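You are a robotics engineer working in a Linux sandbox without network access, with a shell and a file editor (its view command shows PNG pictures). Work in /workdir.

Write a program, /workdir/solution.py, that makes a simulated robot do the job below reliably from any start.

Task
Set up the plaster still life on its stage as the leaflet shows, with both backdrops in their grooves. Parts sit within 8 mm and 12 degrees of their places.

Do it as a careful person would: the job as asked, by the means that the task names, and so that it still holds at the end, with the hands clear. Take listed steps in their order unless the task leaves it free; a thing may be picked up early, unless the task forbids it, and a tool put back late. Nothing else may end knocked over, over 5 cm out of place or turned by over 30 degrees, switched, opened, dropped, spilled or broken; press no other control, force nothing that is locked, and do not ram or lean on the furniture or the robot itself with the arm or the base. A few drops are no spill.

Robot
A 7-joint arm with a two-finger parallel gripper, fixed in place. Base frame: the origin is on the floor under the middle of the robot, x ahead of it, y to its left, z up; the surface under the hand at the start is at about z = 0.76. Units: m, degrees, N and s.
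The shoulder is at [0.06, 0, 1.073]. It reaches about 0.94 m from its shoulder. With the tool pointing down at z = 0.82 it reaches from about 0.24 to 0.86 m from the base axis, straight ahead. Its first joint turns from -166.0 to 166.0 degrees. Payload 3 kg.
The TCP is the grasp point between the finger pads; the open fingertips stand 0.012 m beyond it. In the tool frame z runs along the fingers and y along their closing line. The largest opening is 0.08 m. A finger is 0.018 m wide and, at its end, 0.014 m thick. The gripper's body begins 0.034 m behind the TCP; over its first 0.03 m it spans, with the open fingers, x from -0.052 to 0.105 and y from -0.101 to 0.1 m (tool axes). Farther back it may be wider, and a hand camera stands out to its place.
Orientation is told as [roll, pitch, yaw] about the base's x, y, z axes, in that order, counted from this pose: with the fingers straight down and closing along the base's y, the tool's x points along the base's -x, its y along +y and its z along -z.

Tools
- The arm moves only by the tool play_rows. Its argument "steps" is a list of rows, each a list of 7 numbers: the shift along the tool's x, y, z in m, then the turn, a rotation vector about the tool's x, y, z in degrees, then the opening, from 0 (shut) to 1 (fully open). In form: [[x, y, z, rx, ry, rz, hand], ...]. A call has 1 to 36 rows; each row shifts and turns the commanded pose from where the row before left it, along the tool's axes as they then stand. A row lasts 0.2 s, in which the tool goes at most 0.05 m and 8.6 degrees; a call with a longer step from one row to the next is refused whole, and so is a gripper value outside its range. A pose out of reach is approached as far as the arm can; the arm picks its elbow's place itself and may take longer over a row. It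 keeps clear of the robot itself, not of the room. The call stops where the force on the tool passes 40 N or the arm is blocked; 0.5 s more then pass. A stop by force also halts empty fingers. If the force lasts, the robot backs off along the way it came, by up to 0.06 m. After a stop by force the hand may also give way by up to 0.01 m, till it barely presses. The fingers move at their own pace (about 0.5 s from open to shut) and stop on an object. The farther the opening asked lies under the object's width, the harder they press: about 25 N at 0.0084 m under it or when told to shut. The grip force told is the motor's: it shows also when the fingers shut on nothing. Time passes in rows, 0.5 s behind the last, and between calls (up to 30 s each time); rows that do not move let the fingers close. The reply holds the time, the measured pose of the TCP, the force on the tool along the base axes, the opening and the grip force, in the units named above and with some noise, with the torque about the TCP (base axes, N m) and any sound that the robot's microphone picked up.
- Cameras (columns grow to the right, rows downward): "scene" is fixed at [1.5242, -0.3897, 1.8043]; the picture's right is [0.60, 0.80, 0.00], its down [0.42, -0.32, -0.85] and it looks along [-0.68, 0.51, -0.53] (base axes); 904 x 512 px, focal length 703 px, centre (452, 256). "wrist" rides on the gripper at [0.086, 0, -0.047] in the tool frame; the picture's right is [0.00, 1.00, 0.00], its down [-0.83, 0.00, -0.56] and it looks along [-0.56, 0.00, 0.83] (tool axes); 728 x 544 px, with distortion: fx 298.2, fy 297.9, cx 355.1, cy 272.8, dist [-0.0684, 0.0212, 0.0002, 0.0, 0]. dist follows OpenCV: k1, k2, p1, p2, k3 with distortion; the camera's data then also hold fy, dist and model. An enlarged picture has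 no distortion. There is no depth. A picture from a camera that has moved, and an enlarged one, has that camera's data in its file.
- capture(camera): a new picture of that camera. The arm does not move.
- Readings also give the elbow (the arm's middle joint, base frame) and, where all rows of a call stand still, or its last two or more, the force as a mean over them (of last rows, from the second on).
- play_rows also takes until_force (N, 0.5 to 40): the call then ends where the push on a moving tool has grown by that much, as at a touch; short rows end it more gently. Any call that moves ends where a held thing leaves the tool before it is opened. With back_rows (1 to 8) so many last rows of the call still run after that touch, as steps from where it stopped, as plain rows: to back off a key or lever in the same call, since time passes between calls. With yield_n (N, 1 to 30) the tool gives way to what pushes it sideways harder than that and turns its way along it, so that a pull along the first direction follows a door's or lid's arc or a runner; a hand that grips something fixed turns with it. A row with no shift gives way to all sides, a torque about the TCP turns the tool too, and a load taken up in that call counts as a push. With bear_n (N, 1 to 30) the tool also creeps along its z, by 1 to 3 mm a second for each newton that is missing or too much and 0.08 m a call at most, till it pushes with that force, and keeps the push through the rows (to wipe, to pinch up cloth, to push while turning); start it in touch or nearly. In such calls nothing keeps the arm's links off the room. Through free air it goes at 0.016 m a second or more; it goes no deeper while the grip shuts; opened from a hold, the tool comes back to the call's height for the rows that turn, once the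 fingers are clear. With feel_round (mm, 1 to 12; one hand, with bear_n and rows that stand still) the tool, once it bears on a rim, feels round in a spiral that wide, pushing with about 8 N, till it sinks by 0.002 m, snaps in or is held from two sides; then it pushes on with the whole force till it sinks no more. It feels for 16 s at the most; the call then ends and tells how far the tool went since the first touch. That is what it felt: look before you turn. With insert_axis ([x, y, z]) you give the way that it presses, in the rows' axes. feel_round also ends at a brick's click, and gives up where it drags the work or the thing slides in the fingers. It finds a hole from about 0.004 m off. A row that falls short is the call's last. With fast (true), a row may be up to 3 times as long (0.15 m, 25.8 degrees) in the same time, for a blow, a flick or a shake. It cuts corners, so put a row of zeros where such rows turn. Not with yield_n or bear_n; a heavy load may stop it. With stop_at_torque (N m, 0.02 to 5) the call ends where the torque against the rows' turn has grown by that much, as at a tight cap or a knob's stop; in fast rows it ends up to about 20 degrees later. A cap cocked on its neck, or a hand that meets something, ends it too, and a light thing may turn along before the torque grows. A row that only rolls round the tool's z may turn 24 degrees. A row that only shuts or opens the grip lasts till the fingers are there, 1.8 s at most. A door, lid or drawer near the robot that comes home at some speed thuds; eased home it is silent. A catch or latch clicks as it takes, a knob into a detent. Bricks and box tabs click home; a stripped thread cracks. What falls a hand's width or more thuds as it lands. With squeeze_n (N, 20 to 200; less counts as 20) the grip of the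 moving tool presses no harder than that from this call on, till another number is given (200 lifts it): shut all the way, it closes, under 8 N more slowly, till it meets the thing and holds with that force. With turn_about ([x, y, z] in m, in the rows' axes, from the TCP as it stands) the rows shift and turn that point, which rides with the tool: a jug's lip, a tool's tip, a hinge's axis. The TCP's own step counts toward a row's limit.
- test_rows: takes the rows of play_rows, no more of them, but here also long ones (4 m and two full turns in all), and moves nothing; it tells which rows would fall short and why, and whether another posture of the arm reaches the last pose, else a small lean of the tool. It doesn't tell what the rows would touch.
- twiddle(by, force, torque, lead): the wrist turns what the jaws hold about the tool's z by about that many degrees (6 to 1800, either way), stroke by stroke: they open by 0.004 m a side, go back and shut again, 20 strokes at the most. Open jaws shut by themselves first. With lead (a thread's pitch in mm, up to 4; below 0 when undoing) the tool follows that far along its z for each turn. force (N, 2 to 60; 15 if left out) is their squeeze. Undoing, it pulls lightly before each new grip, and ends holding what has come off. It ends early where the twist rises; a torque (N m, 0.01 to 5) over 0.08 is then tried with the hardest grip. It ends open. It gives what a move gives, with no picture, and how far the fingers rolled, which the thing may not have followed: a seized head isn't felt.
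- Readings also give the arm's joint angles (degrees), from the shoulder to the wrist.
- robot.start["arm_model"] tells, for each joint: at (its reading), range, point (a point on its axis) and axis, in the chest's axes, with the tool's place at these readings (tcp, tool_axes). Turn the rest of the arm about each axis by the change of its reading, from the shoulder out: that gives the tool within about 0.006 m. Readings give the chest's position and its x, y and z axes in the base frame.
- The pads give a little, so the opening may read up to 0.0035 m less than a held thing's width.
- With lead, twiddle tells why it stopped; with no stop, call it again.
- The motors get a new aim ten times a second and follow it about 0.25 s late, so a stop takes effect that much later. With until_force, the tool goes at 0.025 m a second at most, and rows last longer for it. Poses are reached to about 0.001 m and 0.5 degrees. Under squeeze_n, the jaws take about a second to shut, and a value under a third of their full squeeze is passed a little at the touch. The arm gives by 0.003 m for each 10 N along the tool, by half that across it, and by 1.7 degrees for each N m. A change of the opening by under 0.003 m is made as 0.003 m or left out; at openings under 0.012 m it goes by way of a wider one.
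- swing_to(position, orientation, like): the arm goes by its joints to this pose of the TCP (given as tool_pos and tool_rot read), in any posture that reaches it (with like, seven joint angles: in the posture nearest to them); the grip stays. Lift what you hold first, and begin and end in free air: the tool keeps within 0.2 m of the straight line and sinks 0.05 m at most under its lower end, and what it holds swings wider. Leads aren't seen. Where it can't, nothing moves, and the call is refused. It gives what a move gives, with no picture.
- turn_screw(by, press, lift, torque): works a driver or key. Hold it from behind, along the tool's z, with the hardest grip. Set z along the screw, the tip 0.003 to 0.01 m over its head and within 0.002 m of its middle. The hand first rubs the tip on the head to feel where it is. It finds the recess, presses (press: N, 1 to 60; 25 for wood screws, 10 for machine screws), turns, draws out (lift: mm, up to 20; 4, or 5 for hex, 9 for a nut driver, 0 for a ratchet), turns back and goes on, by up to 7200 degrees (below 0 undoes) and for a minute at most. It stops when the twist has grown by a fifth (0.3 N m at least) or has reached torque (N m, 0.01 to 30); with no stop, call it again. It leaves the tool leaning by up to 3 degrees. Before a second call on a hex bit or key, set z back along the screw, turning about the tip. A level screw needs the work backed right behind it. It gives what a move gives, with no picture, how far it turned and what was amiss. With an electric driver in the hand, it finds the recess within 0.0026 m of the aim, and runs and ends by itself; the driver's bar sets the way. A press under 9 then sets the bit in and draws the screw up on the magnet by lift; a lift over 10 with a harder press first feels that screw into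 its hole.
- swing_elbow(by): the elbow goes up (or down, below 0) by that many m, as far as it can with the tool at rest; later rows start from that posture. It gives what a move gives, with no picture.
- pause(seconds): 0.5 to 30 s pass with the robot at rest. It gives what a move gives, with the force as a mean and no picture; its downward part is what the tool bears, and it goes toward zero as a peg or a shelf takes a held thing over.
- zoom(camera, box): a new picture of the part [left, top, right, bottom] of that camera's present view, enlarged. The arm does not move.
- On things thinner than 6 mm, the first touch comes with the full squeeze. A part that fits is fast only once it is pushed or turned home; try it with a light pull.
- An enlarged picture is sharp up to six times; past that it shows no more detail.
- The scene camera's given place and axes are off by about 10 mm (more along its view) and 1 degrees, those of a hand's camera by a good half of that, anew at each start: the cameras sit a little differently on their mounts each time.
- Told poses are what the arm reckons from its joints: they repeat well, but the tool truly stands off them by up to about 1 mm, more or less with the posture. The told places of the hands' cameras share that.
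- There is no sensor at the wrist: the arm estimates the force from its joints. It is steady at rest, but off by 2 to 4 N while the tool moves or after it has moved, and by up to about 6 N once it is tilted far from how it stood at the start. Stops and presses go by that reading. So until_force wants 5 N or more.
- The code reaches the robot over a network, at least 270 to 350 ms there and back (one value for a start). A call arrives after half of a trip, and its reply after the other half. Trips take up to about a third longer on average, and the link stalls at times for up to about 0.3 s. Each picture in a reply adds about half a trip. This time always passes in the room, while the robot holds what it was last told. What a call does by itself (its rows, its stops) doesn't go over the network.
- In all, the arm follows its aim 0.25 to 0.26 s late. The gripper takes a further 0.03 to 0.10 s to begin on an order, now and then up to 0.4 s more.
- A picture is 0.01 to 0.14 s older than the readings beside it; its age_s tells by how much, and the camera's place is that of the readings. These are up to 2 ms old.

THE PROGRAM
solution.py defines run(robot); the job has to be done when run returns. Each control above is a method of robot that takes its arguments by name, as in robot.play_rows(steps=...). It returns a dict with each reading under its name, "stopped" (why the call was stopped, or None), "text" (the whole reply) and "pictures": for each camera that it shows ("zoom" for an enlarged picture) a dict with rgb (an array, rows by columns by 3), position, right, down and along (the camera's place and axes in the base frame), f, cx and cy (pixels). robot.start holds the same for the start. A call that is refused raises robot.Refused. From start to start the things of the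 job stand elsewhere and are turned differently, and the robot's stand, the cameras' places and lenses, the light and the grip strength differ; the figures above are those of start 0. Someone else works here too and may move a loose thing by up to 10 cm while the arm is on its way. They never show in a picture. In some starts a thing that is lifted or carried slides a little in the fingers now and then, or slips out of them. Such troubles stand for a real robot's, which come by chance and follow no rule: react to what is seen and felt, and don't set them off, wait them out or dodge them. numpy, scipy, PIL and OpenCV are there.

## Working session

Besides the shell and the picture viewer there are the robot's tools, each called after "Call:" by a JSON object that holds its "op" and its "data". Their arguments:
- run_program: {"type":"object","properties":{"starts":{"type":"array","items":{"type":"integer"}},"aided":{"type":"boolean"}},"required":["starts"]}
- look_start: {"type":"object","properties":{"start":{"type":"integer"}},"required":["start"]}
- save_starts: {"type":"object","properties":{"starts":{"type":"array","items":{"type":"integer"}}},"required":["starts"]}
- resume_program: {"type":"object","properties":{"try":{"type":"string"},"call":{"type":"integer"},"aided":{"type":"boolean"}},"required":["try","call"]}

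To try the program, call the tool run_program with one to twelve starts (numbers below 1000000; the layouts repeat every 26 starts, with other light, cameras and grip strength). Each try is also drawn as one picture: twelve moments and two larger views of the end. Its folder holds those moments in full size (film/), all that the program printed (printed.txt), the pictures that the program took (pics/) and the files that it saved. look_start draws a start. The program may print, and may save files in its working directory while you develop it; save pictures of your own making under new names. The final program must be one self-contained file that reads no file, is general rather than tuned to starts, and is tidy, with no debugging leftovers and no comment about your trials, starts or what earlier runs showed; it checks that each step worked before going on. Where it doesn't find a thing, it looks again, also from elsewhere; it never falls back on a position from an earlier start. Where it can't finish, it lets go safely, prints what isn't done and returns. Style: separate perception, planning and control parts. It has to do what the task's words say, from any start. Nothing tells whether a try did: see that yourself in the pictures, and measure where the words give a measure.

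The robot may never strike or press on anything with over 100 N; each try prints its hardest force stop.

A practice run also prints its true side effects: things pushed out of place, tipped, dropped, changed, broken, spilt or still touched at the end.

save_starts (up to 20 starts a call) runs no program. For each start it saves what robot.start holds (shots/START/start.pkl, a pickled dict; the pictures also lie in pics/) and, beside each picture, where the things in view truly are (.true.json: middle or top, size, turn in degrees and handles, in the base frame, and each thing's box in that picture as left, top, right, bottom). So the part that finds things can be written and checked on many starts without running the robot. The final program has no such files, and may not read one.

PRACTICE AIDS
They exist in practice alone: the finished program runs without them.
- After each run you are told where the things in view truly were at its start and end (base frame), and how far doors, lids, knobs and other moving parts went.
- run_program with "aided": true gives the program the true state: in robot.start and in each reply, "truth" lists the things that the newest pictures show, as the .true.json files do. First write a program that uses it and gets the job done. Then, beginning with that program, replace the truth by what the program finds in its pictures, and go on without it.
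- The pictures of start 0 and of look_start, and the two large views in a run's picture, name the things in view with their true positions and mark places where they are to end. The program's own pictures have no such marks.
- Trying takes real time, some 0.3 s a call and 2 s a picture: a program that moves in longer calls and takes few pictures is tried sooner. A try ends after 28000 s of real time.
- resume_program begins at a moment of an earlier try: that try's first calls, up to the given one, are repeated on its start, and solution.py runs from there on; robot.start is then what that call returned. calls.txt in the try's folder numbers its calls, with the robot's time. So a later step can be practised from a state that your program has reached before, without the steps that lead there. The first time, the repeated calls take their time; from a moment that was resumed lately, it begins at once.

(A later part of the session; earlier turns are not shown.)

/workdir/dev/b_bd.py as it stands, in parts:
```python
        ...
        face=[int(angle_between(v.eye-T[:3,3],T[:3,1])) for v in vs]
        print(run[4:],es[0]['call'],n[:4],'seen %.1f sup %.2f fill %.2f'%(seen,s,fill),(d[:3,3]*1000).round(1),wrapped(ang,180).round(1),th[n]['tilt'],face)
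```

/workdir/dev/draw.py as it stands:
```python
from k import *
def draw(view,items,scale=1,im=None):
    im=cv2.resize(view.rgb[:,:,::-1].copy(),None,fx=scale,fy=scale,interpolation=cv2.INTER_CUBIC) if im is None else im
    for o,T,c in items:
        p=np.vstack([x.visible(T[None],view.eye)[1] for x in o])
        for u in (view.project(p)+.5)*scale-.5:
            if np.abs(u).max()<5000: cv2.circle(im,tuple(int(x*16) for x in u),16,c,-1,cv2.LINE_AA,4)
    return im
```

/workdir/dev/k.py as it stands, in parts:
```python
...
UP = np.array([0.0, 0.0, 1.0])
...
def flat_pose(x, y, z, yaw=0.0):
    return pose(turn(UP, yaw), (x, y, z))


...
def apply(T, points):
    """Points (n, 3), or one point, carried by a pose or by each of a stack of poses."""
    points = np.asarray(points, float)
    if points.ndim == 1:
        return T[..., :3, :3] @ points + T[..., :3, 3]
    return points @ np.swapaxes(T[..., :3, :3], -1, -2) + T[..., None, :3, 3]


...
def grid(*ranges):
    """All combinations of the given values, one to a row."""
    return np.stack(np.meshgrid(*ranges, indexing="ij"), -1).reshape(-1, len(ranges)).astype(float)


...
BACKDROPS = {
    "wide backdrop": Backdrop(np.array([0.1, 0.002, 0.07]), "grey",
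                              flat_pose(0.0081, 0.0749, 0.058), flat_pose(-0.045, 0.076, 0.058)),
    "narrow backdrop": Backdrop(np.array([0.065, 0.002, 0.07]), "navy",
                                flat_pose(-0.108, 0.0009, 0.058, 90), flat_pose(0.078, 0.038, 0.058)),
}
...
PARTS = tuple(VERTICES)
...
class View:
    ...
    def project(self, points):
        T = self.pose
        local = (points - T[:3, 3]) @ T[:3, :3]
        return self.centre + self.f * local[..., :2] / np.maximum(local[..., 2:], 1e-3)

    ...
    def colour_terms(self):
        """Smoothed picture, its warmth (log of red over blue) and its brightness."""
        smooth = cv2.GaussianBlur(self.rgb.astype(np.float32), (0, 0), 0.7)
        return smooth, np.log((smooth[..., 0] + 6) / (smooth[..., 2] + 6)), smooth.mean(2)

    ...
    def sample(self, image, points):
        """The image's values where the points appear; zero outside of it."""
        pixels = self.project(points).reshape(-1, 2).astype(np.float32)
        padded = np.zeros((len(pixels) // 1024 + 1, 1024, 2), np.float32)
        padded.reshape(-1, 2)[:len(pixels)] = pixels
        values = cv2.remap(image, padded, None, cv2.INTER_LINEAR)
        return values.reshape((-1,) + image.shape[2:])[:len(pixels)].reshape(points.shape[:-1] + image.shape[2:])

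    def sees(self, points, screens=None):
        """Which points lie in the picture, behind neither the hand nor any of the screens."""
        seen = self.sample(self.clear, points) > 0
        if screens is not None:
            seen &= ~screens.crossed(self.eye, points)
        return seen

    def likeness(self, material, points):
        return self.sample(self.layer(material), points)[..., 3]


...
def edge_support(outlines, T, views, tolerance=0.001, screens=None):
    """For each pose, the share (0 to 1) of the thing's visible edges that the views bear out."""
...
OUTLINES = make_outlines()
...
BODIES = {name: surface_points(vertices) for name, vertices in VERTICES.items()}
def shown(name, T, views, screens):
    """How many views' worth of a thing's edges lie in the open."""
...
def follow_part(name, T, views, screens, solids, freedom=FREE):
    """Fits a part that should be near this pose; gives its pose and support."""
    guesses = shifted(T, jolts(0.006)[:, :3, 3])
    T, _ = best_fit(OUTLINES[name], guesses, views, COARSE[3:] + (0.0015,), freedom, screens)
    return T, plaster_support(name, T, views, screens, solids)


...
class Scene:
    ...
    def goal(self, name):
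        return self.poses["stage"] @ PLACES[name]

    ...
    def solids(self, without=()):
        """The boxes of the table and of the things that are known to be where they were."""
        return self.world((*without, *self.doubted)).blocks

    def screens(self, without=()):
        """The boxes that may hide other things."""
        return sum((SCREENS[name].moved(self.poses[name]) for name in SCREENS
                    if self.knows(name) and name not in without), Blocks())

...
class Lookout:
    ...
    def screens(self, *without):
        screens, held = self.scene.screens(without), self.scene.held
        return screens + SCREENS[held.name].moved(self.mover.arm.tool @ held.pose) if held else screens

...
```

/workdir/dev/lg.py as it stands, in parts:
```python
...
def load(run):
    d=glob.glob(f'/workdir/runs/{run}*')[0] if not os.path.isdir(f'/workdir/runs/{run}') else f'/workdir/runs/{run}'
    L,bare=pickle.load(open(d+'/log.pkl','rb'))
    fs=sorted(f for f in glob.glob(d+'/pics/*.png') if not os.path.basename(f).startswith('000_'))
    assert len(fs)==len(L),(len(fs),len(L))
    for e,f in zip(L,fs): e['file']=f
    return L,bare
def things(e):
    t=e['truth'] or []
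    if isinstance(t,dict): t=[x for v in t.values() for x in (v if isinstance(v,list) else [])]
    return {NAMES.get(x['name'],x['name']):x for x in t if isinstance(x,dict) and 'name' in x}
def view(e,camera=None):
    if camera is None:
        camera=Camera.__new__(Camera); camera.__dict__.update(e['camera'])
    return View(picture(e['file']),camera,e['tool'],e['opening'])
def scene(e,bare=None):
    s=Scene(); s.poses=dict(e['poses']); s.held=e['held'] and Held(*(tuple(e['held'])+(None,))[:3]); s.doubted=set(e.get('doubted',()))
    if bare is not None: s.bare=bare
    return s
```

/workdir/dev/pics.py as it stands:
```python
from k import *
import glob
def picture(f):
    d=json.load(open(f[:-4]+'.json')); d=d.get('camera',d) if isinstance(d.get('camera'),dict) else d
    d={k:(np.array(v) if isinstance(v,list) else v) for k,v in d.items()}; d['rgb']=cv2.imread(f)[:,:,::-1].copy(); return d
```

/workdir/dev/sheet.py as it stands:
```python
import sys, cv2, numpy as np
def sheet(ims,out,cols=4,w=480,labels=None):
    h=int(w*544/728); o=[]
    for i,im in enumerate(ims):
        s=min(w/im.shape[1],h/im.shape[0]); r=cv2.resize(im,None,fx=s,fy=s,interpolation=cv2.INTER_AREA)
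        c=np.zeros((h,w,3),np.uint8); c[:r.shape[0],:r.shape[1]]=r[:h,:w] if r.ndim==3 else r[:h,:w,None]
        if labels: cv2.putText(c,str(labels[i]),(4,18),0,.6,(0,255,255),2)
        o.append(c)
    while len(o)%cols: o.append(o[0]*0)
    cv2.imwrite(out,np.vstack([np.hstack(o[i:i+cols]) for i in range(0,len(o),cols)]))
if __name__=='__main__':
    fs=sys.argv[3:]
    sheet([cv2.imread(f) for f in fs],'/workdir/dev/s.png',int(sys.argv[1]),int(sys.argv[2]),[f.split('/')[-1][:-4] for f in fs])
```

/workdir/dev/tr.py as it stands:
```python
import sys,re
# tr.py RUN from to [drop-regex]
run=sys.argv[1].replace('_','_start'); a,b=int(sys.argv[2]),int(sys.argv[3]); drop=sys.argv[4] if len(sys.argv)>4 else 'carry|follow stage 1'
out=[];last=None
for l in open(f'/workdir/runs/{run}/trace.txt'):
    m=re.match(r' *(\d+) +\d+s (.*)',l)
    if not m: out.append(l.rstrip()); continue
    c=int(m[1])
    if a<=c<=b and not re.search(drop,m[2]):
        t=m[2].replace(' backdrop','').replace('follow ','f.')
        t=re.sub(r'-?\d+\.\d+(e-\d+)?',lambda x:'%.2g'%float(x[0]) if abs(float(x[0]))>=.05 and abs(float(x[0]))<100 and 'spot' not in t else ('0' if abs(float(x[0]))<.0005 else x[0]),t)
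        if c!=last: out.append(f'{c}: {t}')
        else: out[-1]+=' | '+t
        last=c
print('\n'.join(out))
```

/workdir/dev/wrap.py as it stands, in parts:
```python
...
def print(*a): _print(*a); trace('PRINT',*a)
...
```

View /workdir/dev/s.png

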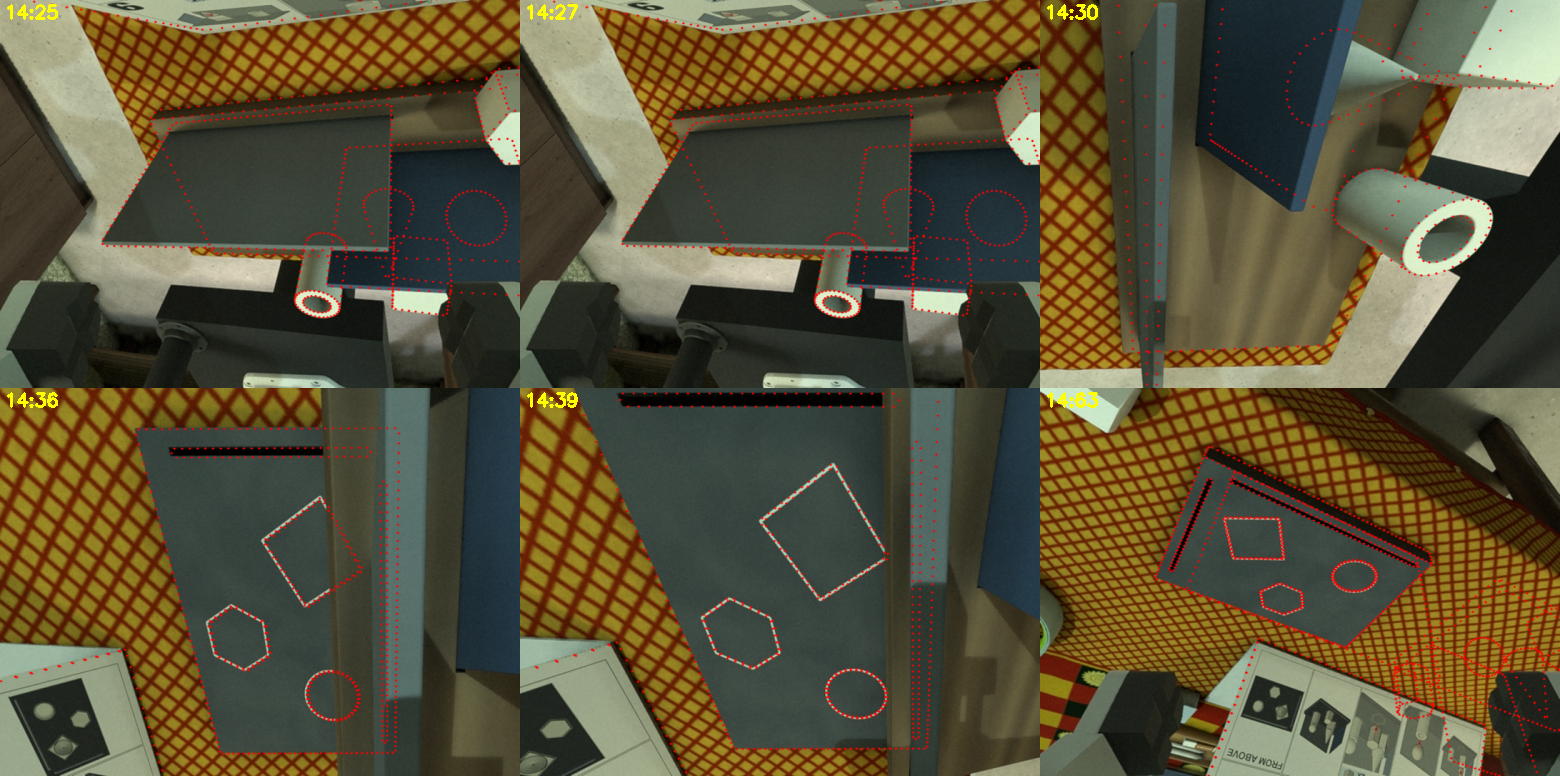

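```bash
cd /workdir/dev; cat > q2.py <<'E'
from lg import *
import sys,glob
def true_pose(n,t):
    return flat_pose(*t['centre'],t['yaw'])
rows=[]
for d in sorted(glob.glob('/workdir/runs/01[34]*')):
    run=os.path.basename(d)
    try: L,b=load(run)
    except Exception as x: print(run,x); continue
    acc={}
    L2=[e for e in L if e['who'][1]=='views_of' and 'stage' in e['poses']]
    L2=L2[:140]
    for e in L2[::2]:
        th=things(e); s=scene(e)
        on=[n for n in PARTS if n in th and n in s.poses and np.linalg.norm(np.array(th[n]['centre'])-s.goal(n)[:3,3])<0.008 and np.linalg.norm(np.array(th[n]['centre'])-s.poses[n][:3,3])<0.004]
        if not on: continue
        v=view(e); _,warm,light=v.colour_terms(); warm=warm-v.camera.neutral; light=light/v.camera.level
        s.doubted=set()
        for n in on:
            body=apply(s.poses[n],BODIES[n]*0.85); ok=v.sees(body,s.screens([n]))
            if ok.mean()>0.7: acc.setdefault(n,[]).append(np.stack([v.sample(warm,body)[ok],v.sample(light,body)[ok],v.likeness('plaster',body)[ok]],1))
        for n in BACKDROPS:
            if n in s.poses and np.linalg.norm(s.poses[n][:3,3]-s.goal(n)[:3,3])<0.005:
                face=apply(s.poses[n], grid(np.linspace(-0.9, 0.9, 9), [0], np.linspace(-0.7, 0.9, 7)) * BACKDROPS[n].half); ok=v.sees(face,s.screens([n]))
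                if ok.mean()>.4: acc.setdefault(n,[]).append(np.stack([v.sample(warm,face)[ok],v.sample(light,face)[ok],v.likeness('plaster',face)[ok]],1))
        face=apply(s.poses['stage'], grid(np.linspace(-0.1, 0.1, 9),  np.linspace(-0.07, 0.06, 7),[0]) ); ok=v.sees(face,s.screens())
        if ok.mean()>.3: acc.setdefault('stage',[]).append(np.stack([v.sample(warm,face)[ok],v.sample(light,face)[ok],v.likeness('plaster',face)[ok]],1))
    print(run,'level %.0f'%L[-1]['camera']['level'])
    for n,a in sorted(acc.items()):
        if n in('prism','tube'): continue
        a=np.vstack(a); p=np.percentile(a,[10,50,90],axis=0)
        print('   %-6s warm %s light %s lik %.2f'%(n[:6],p[:,0].round(2),p[:,1].round(2),a[:,2].mean()))
E
python q2.py
```

```text
013_start0 level 74
   cube   warm [-0.07  0.1   0.16] light [0.63 1.76 3.17] lik 0.88
   narrow warm [-0.48 -0.46 -0.42] light [0.36 0.53 0.58] lik 0.00
   stage  warm [-0.16 -0.13  0.08] light [0.12 0.88 1.01] lik 0.00
   wide b warm [-0.12  0.05  1.13] light [0.59 0.72 1.49] lik 0.11
013_start1 level 76
   stage  warm [-0.19 -0.13  0.02] light [0.53 0.98 1.3 ] lik 0.00
   wide b warm [-0.12 -0.11 -0.08] light [0.72 0.81 0.85] lik 0.00
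013_start11 level 67
   cube   warm [-0.08 -0.06 -0.04] light [1.75 2.88 3.07] lik 0.97
   narrow warm [-0.56 -0.43 -0.37] light [0.39 0.57 0.89] lik 0.00
   stage  warm [-0.18 -0.13  0.1 ] light [0.35 0.97 1.74] lik 0.25
   wide b warm [-0.19 -0.07  0.02] light [0.7  0.83 1.53] lik 0.09
013_start13 level 74
013_start15 level 62
013_start18 level 66
013_start2 level 82
   cube   warm [-0.06 -0.05  0.14] light [0.61 2.81 3.  ] lik 0.81
   narrow warm [-0.45 -0.41 -0.33] light [0.41 0.56 0.69] lik 0.00
   stage  warm [-0.16 -0.14  0.05] light [0.45 0.89 1.02] lik 0.02
   wide b warm [-0.18 -0.04  0.03] light [0.39 0.77 1.5 ] lik 0.06
013_start21 level 64
   cube   warm [-0.06  0.07  0.14] light [0.65 1.7  3.24] lik 0.84
   narrow warm [-0.51 -0.44 -0.38] light [0.44 0.58 1.39] lik 0.01
   stage  warm [-0.18 -0.13  0.06] light [0.41 0.86 1.05] lik 0.01
   wide b warm [-0.19 -0.16  0.04] light [0.58 1.12 1.26] lik 0.03
013_start3 level 83
   cone   warm [-0.11 -0.04  0.09] light [0.83 1.62 2.32] lik 0.72
   narrow warm [-0.64 -0.6  -0.39] light [0.57 0.84 1.01] lik 0.00
   stage  warm [-0.24 -0.17 -0.11] light [0.44 0.8  0.94] lik 0.01
   wide b warm [-0.13 -0.07 -0.02] light [0.42 0.56 0.64] lik 0.01
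013_start5 level 50
   ball   warm [-0.09 -0.05  0.02] light [1.73 2.7  3.24] lik 0.96
   cone   warm [-0.13  0.06  0.13] light [0.84 1.42 2.15] lik 0.77
   cube   warm [-0.11 -0.08  0.  ] light [1.36 2.78 3.09] lik 0.96
   narrow warm [-0.6  -0.47 -0.4 ] light [0.29 0.53 1.23] lik 0.00
   stage  warm [-0.17 -0.13  0.03] light [0.33 0.96 1.14] lik 0.09
   wide b warm [-0.16 -0.02  0.02] light [0.61 0.72 1.45] lik 0.08
013_start6 level 61
   cube   warm [-0.06  0.06  0.14] light [0.78 2.   2.99] lik 0.90
   narrow warm [-0.51 -0.46 -0.33] light [0.3  0.46 0.91] lik 0.00
   stage  warm [-0.18 -0.13  0.08] light [0.4  0.82 1.05] lik 0.09
   wide b warm [-0.16 -0.01  0.03] light [0.52 0.83 1.37] lik 0.04
013_start7 level 75
   ball   warm [-0.08 -0.04  0.08] light [1.75 2.57 2.9 ] lik 1.00
   cone   warm [-0.09 -0.06  0.08] light [1.5  2.02 2.41] lik 1.00
   cube   warm [-0.12 -0.06  0.08] light [1.31 2.68 3.08] lik 0.95
   narrow warm [-0.63 -0.39 -0.33] light [0.5  0.74 0.96] lik 0.01
   stage  warm [-0.23 -0.17 -0.14] light [0.6  0.91 1.  ] lik 0.00
   wide b warm [-0.13 -0.04  0.03] light [0.48 0.64 0.92] lik 0.06
014_start0 level 74
   cone   warm [-0.12 -0.02  0.18] light [1.23 1.68 2.08] lik 0.93
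   cube   warm [-0.02  0.15  0.17] light [0.76 1.42 2.23] lik 0.91
   narrow warm [-0.52 -0.48 -0.2 ] light [0.39 0.53 0.8 ] lik 0.01
   stage  warm [-0.18 -0.13  0.08] light [0.36 0.84 1.03] lik 0.02
   wide b warm [-0.2  -0.14  1.22] light [0.61 1.03 1.61] lik 0.12
014_start14 level 66
014_start3 level 80
   ball   warm [-0.1  -0.05  0.08] light [1.12 2.58 3.02] lik 0.91
   cone   warm [-0.11 -0.04  0.09] light [0.81 1.66 2.33] lik 0.74
   cube   warm [-0.15 -0.06  0.05] light [0.67 1.61 2.51] lik 0.74
   narrow warm [-0.63 -0.38  0.14] light [0.48 0.75 1.08] lik 0.04
   stage  warm [-0.24 -0.16 -0.08] light [0.51 0.89 1.04] lik 0.02
   wide b warm [-0.15 -0.05  0.01] light [0.44 0.61 1.18] lik 0.04
```

```bash
cd /workdir/dev; python tr.py 014_0 260 420 'carry|follow stage|seat|spot' | cut -c1-330 | head -40; echo; python tr.py 014_3 0 400 'carry|follow stage|seat|spot' | cut -c1-300 | head -90
```

```text
260: grip cone 0.036 0.0369 [2.5,-1.8,0.2]
263: f.board 1 0.63 [1.1,0.18,0.] 0.14
265: f.board 1 0.59 [-0.19,-0.05,0.] 0.081
267: set down [-0.25,0.31,-0.48] [-0.8,1.6,3.8] True
274: f.cone 2 0.43 [9.2,4.9,-7.] 12
278: f.cone 2 0.72 [-0.3,0.4,-0.14] 0.86 | f.ball 2 0.81 [-0.98,-0.94,-0.18] 0 | placed cone (0.0174,23) | STEP cone
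282: f.cone 2 0.72 [0.077,-0.41,0.48] 1.1 | f.ball 2 0.79 [-0.043,-0.089,0.077] 0 | plan cone True 5.6 [0.,0.,12.] 9.8 113 0
285: f.cone 1 0.71 [-0.62,0.74,0.] 0.26
290: grip cone 0.0209 0.0214 [-0.3,0.5,1.3]
300: set down [-1.,-0.3,2.3] [0.9,-0.5,2.7] True
307: f.cone 2 0.37 [-4.8,-2.5,-8.2] 0.58 | f.cube 2 0.15 [-1,0.14,-0.15] 3.8 | f.tube 2 0.55 [0.82,0.14,0.8] 0.74
313: f.wide 3 0.51 [0.014,-0.048,0.] 0 | f.narrow 3 0.7 [0.6,0.17,0.] 0 | f.cube 3 0.14 [-0.2,0.46,0.047] 4.2 | f.tube 3 0.34 [0.23,0.45,0.093] 0.59 | f.cone 3 0 [-1.2,0.6,2.7] 1.1
319: f.wide 3 0.53 [-0.033,0.12,0.] 0 | f.narrow 3 0.63 [-1.7,4.1,-0.1] 3 | f.cube 3 0.32 [-0.75,0.24,-0.096] 4.2 | f.tube 3 0.42 [0.18,0.68,-0.26] 0.93 | f.cone 3 0 [-1.6,0.8,3.2] 0.59
325: f.board 3 0.56 [-1.1,-0.1,0.] 0.0312 | f.ball 3 0.75 [1.5,1.5,0.62] 0 | f.prism 3 0.64 [-0.63,-0.92,0.22] 0.67
331: f.board 3 0.62 [-0.2,-1.8,0.] 0.0149 | f.cube 3 0.59 [-0.93,0.082,0.38] 2.1 | f.ball 3 0.87 [-0.43,0.064,-0.5] 0
337: f.board 3 0.57 [1.2,0.47,0.] 0.0136 | f.cube 3 0.59 [-0.23,0.86,-0.52] 1.4 | f.ball 3 0.84 [0.17,0.086,0.62] 0 | f.prism 3 0.68 [-0.39,0.15,0.25] 0.83
343: f.board 3 0.5 [-0.5,2.2,0.] 0.0441 | f.prism 3 0.59 [0.49,0.2,0.2] 0.15
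349: f.wide 3 0.57 [-3.1,-3.6,-2.8] 7.1
355: f.wide 3 0.52 [3.,4.,2.8] 7.1 | f.narrow 3 0.56 [1.2,-4.3,0.1] 3 | f.cube 3 0.3 [-0.005,-0.14,0.85] 0.72 | f.tube 3 0.59 [0.21,0.65,0.075] 0.86 | f.cone 3 0 [-1.3,1.2,3.4] 0.76
361: f.wide 3 0.44 [0.1,-0.36,0.] 0 | f.narrow 3 0.55 [-0.21,-0.06,0.] 0 | f.cube 3 0.31 [0.41,-0.59,-0.77] 2.1 | f.tube 3 0.49 [-0.11,-0.016,-0.33] 0.47 | f.cone 3 0 [-1.7,0.7,3.2] 0.7
367: f.board 3 0.58 [0.1,-1.9,0.] 0.0228 | f.ball 3 0.84 [-0.18,-0.021,-0.67] 0 | f.prism 3 0.73 [-0.76,-0.058,-0.84] 0.41
373: f.board 3 0.55 [-0.74,-1.1,0.] 0.0129 | f.cube 3 0.49 [1.5,-1.4,0.34] 1.6 | f.ball 3 0.83 [-0.21,0.25,-0.22] 0
380: f.board 3 0.46 [1.3,0.66,0.] 0.089 | f.ball 3 0.78 [0.55,-0.33,0.52] 0 | f.prism 3 0.66 [0.22,-0.14,0.42] 0.21
386: f.board 3 0.45 [-0.6,2.1,0.] 0.00129 | f.prism 3 0.57 [0.6,-0.005,0.65] 0.46 | PRINT Setback: there is no place to look from. | STEP cone
390: f.cone 2 0.51 [-2.4,-0.7,2.7] 0.7 | f.cube 2 0.4 [-1.5,-0.5,-1.8] 2.4 | STEP cube
394: f.cube 2 0.23 [-1.3,-0.8,-2.1] 0.77 | f.tube 2 0.64 [-0.9,-1.6,-1.] 1.6 | f.cone 2 0 [-0.39,0.66,-0.23] 0.63
400: f.wide 3 0.46 [0.4,-1.4,0.] 0 | f.narrow 3 0.55 [0.42,0.12,0.] 0 | f.cube 3 0.096 [-0.77,0.93,-0.22] 3 | f.tube 3 0.26 [0.99,1.4,0.87] 0.92 | f.cone 3 0 [0.87,1.2,0.54] 1.6
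406: f.wide 3 0.46 [-3.5,1.7,-5.2] 3.5 | f.narrow 3 0.57 [-0.32,-0.089,0.] 0 | f.cube 3 0.3 [-0.39,0.36,-0.03] 0.95 | f.tube 3 0.51 [0.96,0.5,1.4] 2.5 | f.cone 3 0 [0.92,0.84,1.1] 0.65
412: f.board 3 0.55 [-0.17,-0.83,0.] 0.066 | f.tube 3 0.78 [-1.4,1.3,0.72] 3 | f.ball 3 0.72 [-0.14,-0.24,-0.49] 0 | f.prism 3 0.63 [-0.49,0.04,-0.94] 0.51
418: f.board 3 0.64 [-0.2,-1.9,0.] 0.005 | f.cube 3 0.61 [-1.5,0.93,0.45] 2 | f.ball 3 0.85 [-0.28,0.32,-0.075] 0 | f.prism 3 0.69 [-0.14,-0.039,-0.043] 0.33

4: overview stage 0.6 | overview 0.49 0.27
15: calibration 0.68 5 [4.9,-2.2,-7.1]
23: f.board 4 0.37 [1.3,-1.6,0.] 0.31 | f.wide 4 0.43 [0.71,-0.057,-0.] 0 | f.narrow 4 0.56 [-0.25,0.02,-0.] 0 | STEP wide | wish None
27: f.wide 2 0.57 [-0.9,-2.6,-3.9] 2 | f.cube 2 0.72 [-0.32,-0.53,0.052] 1.7 | f.tube 2 0.43 [-0.3,-1.6,4.1] 1.8 | plan wide True 2.8 [42.,0.,52.] 20 83 0
30: f.board 1 0.76 [0.18,0.51,0.] 0.077
35: grip wide 0.0036 0.004 [0.4,1.2,1.6]
42: beside 8.3 True
46: down [-4.8,0.6,11.] 0 [-0.6,-1.4,2.6]
53: f.wide 2 0.57 [-0.82,-1.4,0.66] 3.2 | placed wide (0.00172,3.2) | STEP wide
57: f.tube 2 0.7 [0.069,-0.68,1.4] 0.59
61: f.wide 2 0.56 [-0.4,2.5,-0.4] 1.7 | plan wide True 3 [-42.,0.,52.] 20 62 0
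70: grip wide 0.0036 0.004 [0.9,-3.7,2.2]
75: beside 12 True
79: down [2.1,-0.1,2.4] 9 [-0.7,-0.4,1.]
81: felt [5.,-0.9,11] -0.1 [0.5,-0.2,1.]
88: f.wide 2 0.48 [-0.37,-0.064,0.] 0 | placed wide (0,0) | STEP narrow
92: f.ball 2 0.74 [-0.97,0.33,0.31] 0 | plan ball False 1.1 [0.,0.,2.] 0 99 0
95: f.ball 1 0.53 [-0.83,-1,0.] 0
100: grip ball 0.0426 0.044 [-0.2,-1.7,0.9]
103: f.board 1 0.72 [-0.4,-2.,0.] 0.25
105: f.board 1 0.6 [0.44,0.021,0.] 0.0163
107: f.board 1 0.56 [-0.4,-0.11,0.] 0.0389
109: set down [-0.1,-0.2,2.6] [0.2,-0.7,1.9] True
116: f.ball 2 0.79 [-0.4,-0.72,0.21] 0 | f.prism 2 0.71 [-0.39,0.51,0.022] 0.87 | placed ball (0.000849,0) | STEP narrow
120: f.narrow 2 0.47 [0.095,-0.007,0.] 0 | f.cube 2 0.69 [0.45,0.3,-0.55] 0.47 | plan narrow True 0 [0.,0.,43.] 0 97 0
123: f.board 1 0.58 [-1.4,0.38,0.] 0.17
128: grip narrow 0.0036 0.004 [-0.4,0.6,0.6]
135: beside 12 True
139: down [0.23,-0.14,1.2] 11 [-0.6,0.,0.1]
140: STOP stopped in row 5: it sank and bears again, or is held from two sides; the commanded pose i
141: felt [0.7,0.,12] -0.2 [-1.8,-0.7,1.2]
148: f.narrow 2 0.52 [-0.005,0.027,0.] 0 | placed narrow (0,0) | STEP cube
152: f.cube 2 0.7 [1.3,-0.19,1.3] 1.7 | f.cone 2 0.68 [1.6,0.6,2.3] 1.1 | f.prism 2 0.69 [1.6,-0.7,0.2] 0.79 | plan cube True 0.59 [0.,0.,2.] 0.74 121 0
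155: f.cube 1 0.58 [-0.76,-0.81,0.] 0.7
158: grip cube 0.0479 0.048 [-1.,0.4,1.6]
168: set down [0.5,0.3,28] [-0.5,-1.2,2.5] True
175: f.cube 2 0.71 [2.4,-0.3,-0.1] 0.28 | placed cube (0.00246,0.28)
178: f.cube 1 0.8 [0.27,-0.3,0.] 0.22
185: f.cube 2 0.41 [2.7,0.4,-0.1] 0.78
191: f.wide 3 0.5 [-0.88,-0.15,0.] 0 | f.narrow 3 0.61 [0.055,-0.33,0.] 0 | f.cube 3 0.47 [2.6,0.2,0.1] 0.5
195: f.cube 2 0.6 [0.34,0.81,-0.18] 0.94 | pushed [2.1,-19,-0.1]
198: f.cube 1 0.68 [0.57,-0.062,0.] 0.57
205: f.cube 2 0.65 [0.99,-0.33,-0.28] 3.6 | pushed [1.4,-1.5,-0.28] | STEP tube
209: f.tube 2 0.66 [0.083,0.69,-0.2] 2.6 | plan tube True 7.7 [0.,0.,18.] 51 65 0
212: f.tube 1 0.77 [-0.4,0.96,0.] 0.0225
217: grip tube 0.0409 0.042 [0.6,0.4,4.3]
227: set down [0.67,0.49,0.93] [-1.2,-1.6,0.9] True
234: f.tube 2 0.77 [1,1.2,-0.25] 1.8 | f.cube 2 0.67 [-0.81,0.95,0.12] 2.6 | placed tube (0.0016,0.4) | STEP cone
238: f.cone 2 0.78 [-0.7,0.21,-1.4] 0.62 | plan cone True 3.6 [0.,0.,12.] 0.18 127 0
241: f.cone 1 0.77 [0.007,0.36,0.] 0.7
246: grip cone 0.0211 0.0214 [-0.3,0.2,2.6]
259: set down [0.2,0.1,6.6] [-1.6,-0.6,3.8] True
266: f.cone 2 0.57 [0.5,0.2,3.6] 1.7 | f.cube 2 0.41 [1.1,-1.4,0.059] 1.9 | f.tube 2 0.48 [0.051,-1.5,0.62] 0.35 | placed cone (0.00365,0.16) | STEP cube
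270: f.cube 2 0.54 [1,-0.86,-0.91] 2 | f.tube 2 0.82 [0.061,0.76,-0.41] 0.19 | f.cone 2 0.66 [-0.39,0.58,-0.59] 1.4 | STEP ball
274: f.ball 2 0.81 [1.9,-1.2,0.7] 0 | f.prism 2 0.7 [0.27,-0.089,0.73] 0.59 | plan ball True 4.6 [0.,0.,6.] 15 105 0
277: f.ball 1 0.71 [-0.69,-0.99,0.] 0
282: grip ball 0.0426 0.044 [-0.3,0.4,1.1]
290: set down [0.38,-0.21,0.81] [-0.1,-0.4,2.1] True
297: f.ball 2 0.72 [-0.42,-0.73,0.83] 0 | f.cube 2 0.74 [-0.25,-0.41,0.61] 0.97 | f.cone 2 0.46 [1.9,-1.5,3.] 0.79 | placed ball (0.00118,0) | STEP cone
301: f.cone 2 0.47 [-2.5,1.4,-2.5] 0.65 | f.cube 2 0.32 [-0.79,1.4,1.2] 3.2 | f.ball 2 0.68 [-0.086,0.83,-0.26] 0 | plan cone True 4.8 [0.,0.,12.] 0.32 61 0
304: f.cone 1 0 [0.65,-0.61,0.] 0.14 | PRINT Setback: the cone is not where it was. | STEP cube
308: f.cube 2 0.35 [-1.2,-1,0.57] 3.5
314: f.wide 3 0.52 [0.22,0.038,0.] 0 | f.narrow 3 0.63 [0.023,-0.13,0.] 0 | f.cube 3 0.15 [-2.,-2.3,2.1] 9.8 | f.tube 3 0.27 [-0.4,-0.,1.6] 2 | f.cone 3 0 [0.2,-0.37,0.23] 0.58 | f.ball 3 0 [-0.7,-2.3,2.2] 0
321: f.board 3 0.42 [1.1,0.92,0.] 0.22 | f.wide 3 0.44 [-0.6,-0.1,0.] 0 | f.narrow 3 0.52 [-0.014,0.079,0.] 0 | f.cube 3 0.43 [0.34,0.051,0.027] 0.69 | f.tube 3 0.25 [-0.4,2.1,0.8] 5.9 | f.cone 3 0 [-0.09,-0.089,-0.62] 0.51 | f.ball 3 0 [0.25,-0.24,0.21] 0 | f.prism 3 0.58 [0.12,0.46,0.3] 1.2
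325: f.cube 2 0.49 [-0.62,0.33,0.031] 1.3
329: f.tube 2 0.34 [0.2,0.1,1.7] 1.1 | f.cube 2 0.72 [0.57,-0.059,-0.65] 1.4
335: f.wide 3 0.48 [0.44,0.075,0.] 0 | f.cube 3 0.57 [0.001,0.2,-0.26] 1.1 | f.tube 3 0.28 [0.77,-0.31,-0.33] 2.9 | f.cone 3 0.45 [0.91,0.41,-0.16] 4.4 | f.ball 3 0 [0.57,0.36,-0.57] 0
341: f.wide 3 0.41 [0.28,0.049,0.] 0 | f.narrow 3 0.58 [-0.087,0.51,0.] 0 | f.cube 3 0.19 [-0.58,0.62,0.84] 1.6 | f.tube 3 0.23 [-2.1,2.2,-0.4] 9.6 | f.cone 3 0 [-0.89,-0.086,-0.15] 4.9 | f.ball 3 0 [0.26,0.17,-0.35] 0
347: f.board 3 0.59 [0.44,-1.2,0.] 0.074 | f.narrow 3 0.48 [0.039,-0.22,0.] 0 | f.prism 3 0.65 [-1.9,0.,-0.8] 1.5
353: f.board 3 0.56 [-0.51,0.14,0.] 0.051 | f.narrow 3 0.62 [0.043,-0.25,0.] 0 | f.cube 3 0.092 [-1.7,0.6,1.2] 4.2 | f.cone 3 0 [-0.9,-0.69,-0.35] 4.8 | f.prism 3 0.68 [0.32,0.011,-0.53] 0.25
359: f.board 3 0.46 [-0.038,-0.37,0.] 0.084 | f.wide 3 0.49 [1.2,-0.3,-3.6] 2.9 | f.narrow 3 0.52 [-0.15,0.87,0.] 0 | f.cone 3 0 [-1.3,1,1.2] 6.1
365: f.board 3 0.53 [1.5,0.,0.] 0.14 | f.prism 3 0.57 [-0.48,0.57,0.56] 0.85
371: f.cube 3 0.52 [-0.9,-0.2,2.5] 2.5 | f.tube 3 0.34 [0.26,-0.49,-0.78] 1.7 | f.ball 3 0 [1.1,-0.49,-1.2] 0
377: f.wide 3 0.52 [-0.4,0.4,3.6] 2.9 | f.cube 3 0.24 [0.34,1,-1.3] 1.6 | f.tube 3 0.00348 [2.5,0.1,12] 1.8 | f.cone 3 0 [1.2,-0.5,-2.7] 1.4 | f.ball 3 0 [0.41,0.27,0.37] 0
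383: f.wide 3 0.48 [-0.51,-0.087,0.] 0 | f.narrow 3 0.56 [0.048,-0.28,0.] 0 | f.cube 3 0.39 [-0.2,1.4,-1.2] 1.6 | f.tube 3 0.33 [0.14,0.39,1] 2.5 | f.cone 3 0 [-0.51,0.13,-0.2] 4.6 | f.ball 3 0 [0.48,0.23,-0.18] 0
389: f.board 3 0.45 [-0.93,0.079,0.] 0.096 | f.narrow 3 0.53 [-0.015,0.084,0.] 0 | f.prism 3 0.58 [0.97,-0.18,-0.091] 0.58
395: f.board 3 0.59 [-0.54,0.085,0.] 0.19 | f.narrow 3 0.48 [0.041,-0.24,0.] 0 | f.cube 3 0.28 [-1.7,1.4,0.5] 3.3 | f.cone 3 0 [-1.5,-0.51,-0.17] 5.2 | f.prism 3 0.59 [-0.14,-0.28,-0.26] 0.62
```

```bash
cd /workdir/dev; cat > q3.py <<'E'
from lg import *
from draw import draw
from sheet import sheet
import sys
ims=[];labs=[]
for run,calls in (('014_start0',[305,307]),('014_start0',[309,311,313]),('014_start3',[299,301]),('014_start3',[310,312,314])):
    L,b=load(run); es=[min(L,key=lambda x:abs(x['call']-c)) for c in calls]
    vs=[view(es[0])]; vs+=[view(e,vs[0].camera) for e in es[1:]]
    s=scene(es[0]); s.doubted=set()
    for n in ('cube','tube','cone'):
        T=s.poses[n]; sc=s.screens([n]); 
        T2,sup=follow_part(n,T,vs,sc,s.solids([n]))
        body=apply(T2,BODIES[n])
        print(run,calls,n,'sup %.2f'%sup,'edges',[round(edge_support(OUTLINES[n],T2,[v],0.001,sc)[0],2) for v in vs],'fill',[round(float(np.append(v.likeness('plaster',body)[v.sees(body,sc)],0).mean()),2) for v in vs],'shown',[round(shown(n,T2,[v],sc),2) for v in vs])
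    for v,e in zip(vs,es):
        im=draw(v,[(OUTLINES[n],s.poses[n],(0,0,255)) for n in ('cube',)]); c=v.project(s.poses['cube'][:3,3]+0.02*UP).astype(int)
        r=int(v.f*0.09/np.linalg.norm(v.eye-s.poses['cube'][:3,3]))
        im=cv2.copyMakeBorder(im,r,r,r,r,0)[c[1]:c[1]+2*r,c[0]:c[0]+2*r]
        ims.append(cv2.resize(im,(400,400))); labs.append(str(e['call']))
sheet(ims,'/workdir/dev/s.png',5,320,labs)
E
python q3.py
```

```text
014_start0 [305, 307] cube sup 0.10 edges [np.float64(0.33), np.float64(0.43)] fill [0.44, 0.65] shown [np.float64(0.87), np.float64(0.88)]
014_start0 [305, 307] tube sup 0.54 edges [np.float64(0.76), np.float64(0.64)] fill [0.6, 0.82] shown [np.float64(0.36), np.float64(1.0)]
014_start0 [305, 307] cone sup 0.37 edges [np.float64(0.44), np.float64(0.43)] fill [0.86, 0.99] shown [np.float64(0.55), np.float64(0.57)]
014_start0 [309, 311, 313] cube sup 0.03 edges [np.float64(0.39), np.float64(0.33), np.float64(0.37)] fill [0.48, 0.44, 0.51] shown [np.float64(0.86), np.float64(0.81), np.float64(0.89)]
014_start0 [309, 311, 313] tube sup 0.33 edges [np.float64(0.66), np.float64(0.64), np.float64(0.55)] fill [0.79, 0.63, 0.55] shown [np.float64(1.0), np.float64(1.0), np.float64(1.0)]
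014_start0 [309, 311, 313] cone sup 0.45 edges [np.float64(0.35), np.float64(0.48), np.float64(0.28)] fill [0.96, 0.91, 0.92] shown [np.float64(0.5), np.float64(0.94), np.float64(0.5)]
014_start3 [299, 301] cube sup 0.00 edges [np.float64(0.0), np.float64(0.0)] fill [0.0, 0.0] shown [np.float64(0.0), np.float64(0.05)]
014_start3 [299, 301] tube sup 0.00 edges [np.float64(0.0), np.float64(0.0)] fill [0.0, 0.0] shown [np.float64(0.0), np.float64(0.0)]
014_start3 [299, 301] cone sup 0.00 edges [np.float64(0.0), np.float64(0.0)] fill [0.0, 0.0] shown [np.float64(0.0), np.float64(0.0)]
014_start3 [310, 312, 314] cube sup 0.00 edges [np.float64(0.0), np.float64(0.0), np.float64(0.16)] fill [0.0, 0.0, 0.0] shown [np.float64(0.0), np.float64(0.0), np.float64(0.07)]
014_start3 [310, 312, 314] tube sup 0.00 edges [np.float64(0.0), np.float64(0.0), np.float64(0.55)] fill [0.0, 0.0, 0.0] shown [np.float64(0.0), np.float64(0.0), np.float64(0.13)]
014_start3 [310, 312, 314] cone sup 0.00 edges [np.float64(0.0), np.float64(0.0), np.float64(0.0)] fill [0.0, 0.0, 0.0] shown [np.float64(0.0), np.float64(0.0), np.float64(0.0)]Traceback (most recent call last):
  File "/workdir/dev/q3.py", line 19, in <module>
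    ims.append(cv2.resize(im,(400,400))); labs.append(str(e['call']))
               ~~~~~~~~~~^^^^^^^^^^^^^^
cv2.error: OpenCV(4.12.0) /io/opencv/modules/imgproc/src/resize.cpp:4208: error: (-215:Assertion failed) !ssize.empty() in function 'resize'
```

View /workdir/dev/s.png

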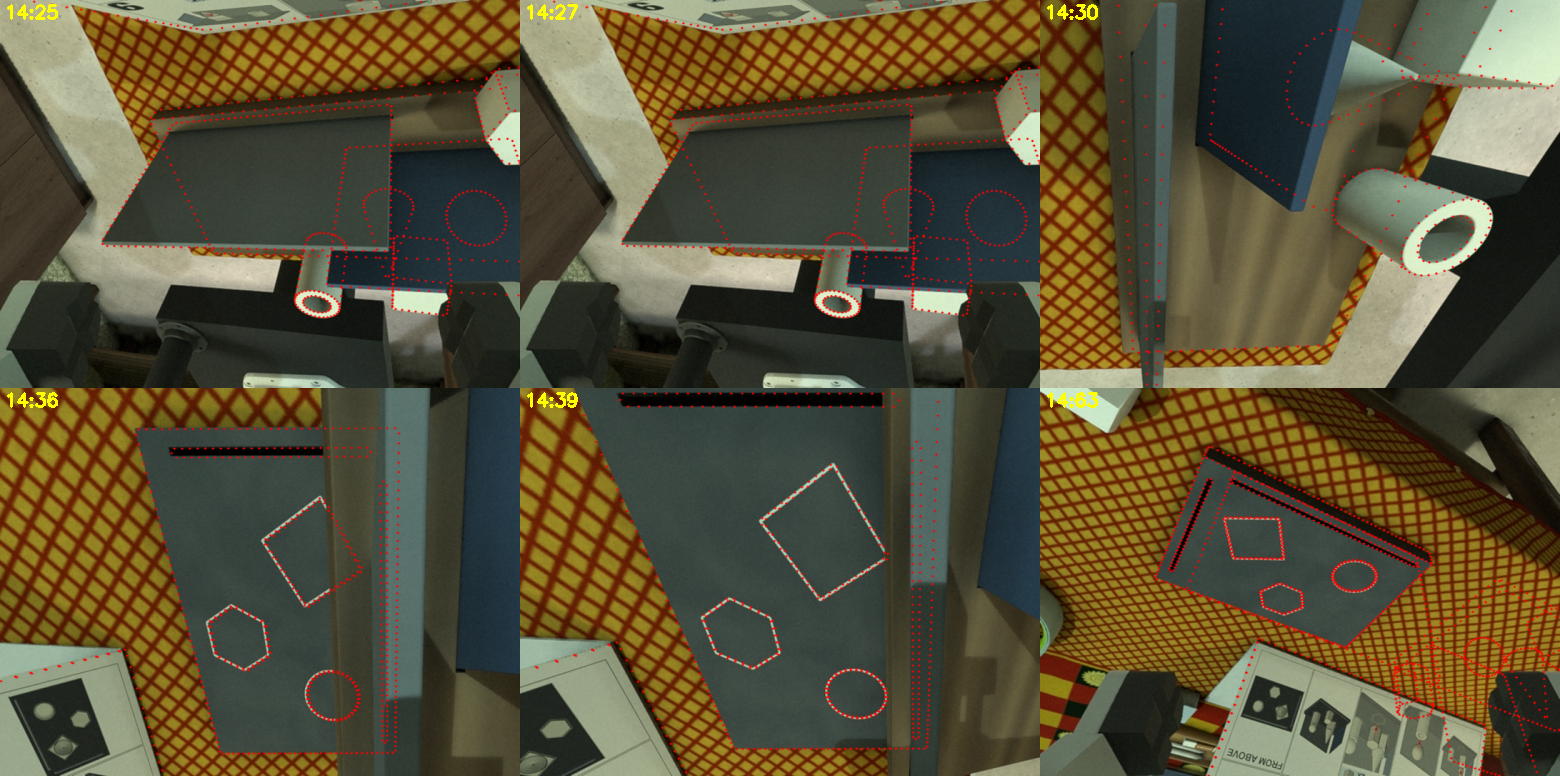

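```bash
cd /workdir/dev; sed -i "s/fs=sorted(f for f in glob.glob(d+'\/pics\/\*.png') if not os.path.basename(f).startswith('000_'))/fs=sorted((f for f in glob.glob(d+'\/pics\/*.png') if not os.path.basename(f).startswith('000_')),key=lambda f:int(os.path.basename(f).split('_')[0]))/" lg.py; python q3.py | sed 's/np.float64//g' | tail -6
```

```text
014_start3 [299, 301] cube sup 0.28 edges [(0.65), (0.33)] fill [0.92, 0.5] shown [(0.83), (0.68)]
014_start3 [299, 301] tube sup 0.16 edges [(0.65), (0.18)] fill [0.99, 0.37] shown [(0.41), (0.48)]
014_start3 [299, 301] cone sup 0.47 edges [(0.39), (0.49)] fill [0.99, 0.96] shown [(1.0), (1.0)]
014_start3 [310, 312, 314] cube sup 0.09 edges [(0.47), (0.12), (0.0)] fill [0.62, 0.57, 0.0] shown [(0.71), (0.82), (0.0)]
014_start3 [310, 312, 314] tube sup 0.33 edges [(0.44), (0.67), (0.06)] fill [0.88, 0.97, 0.22] shown [(0.45), (0.56), (0.3)]
014_start3 [310, 312, 314] cone sup 0.57 edges [(0.38), (0.66), (0.48)] fill [0.94, 1.0, 0.31] shown [(1.0), (1.0), (0.48)]
```

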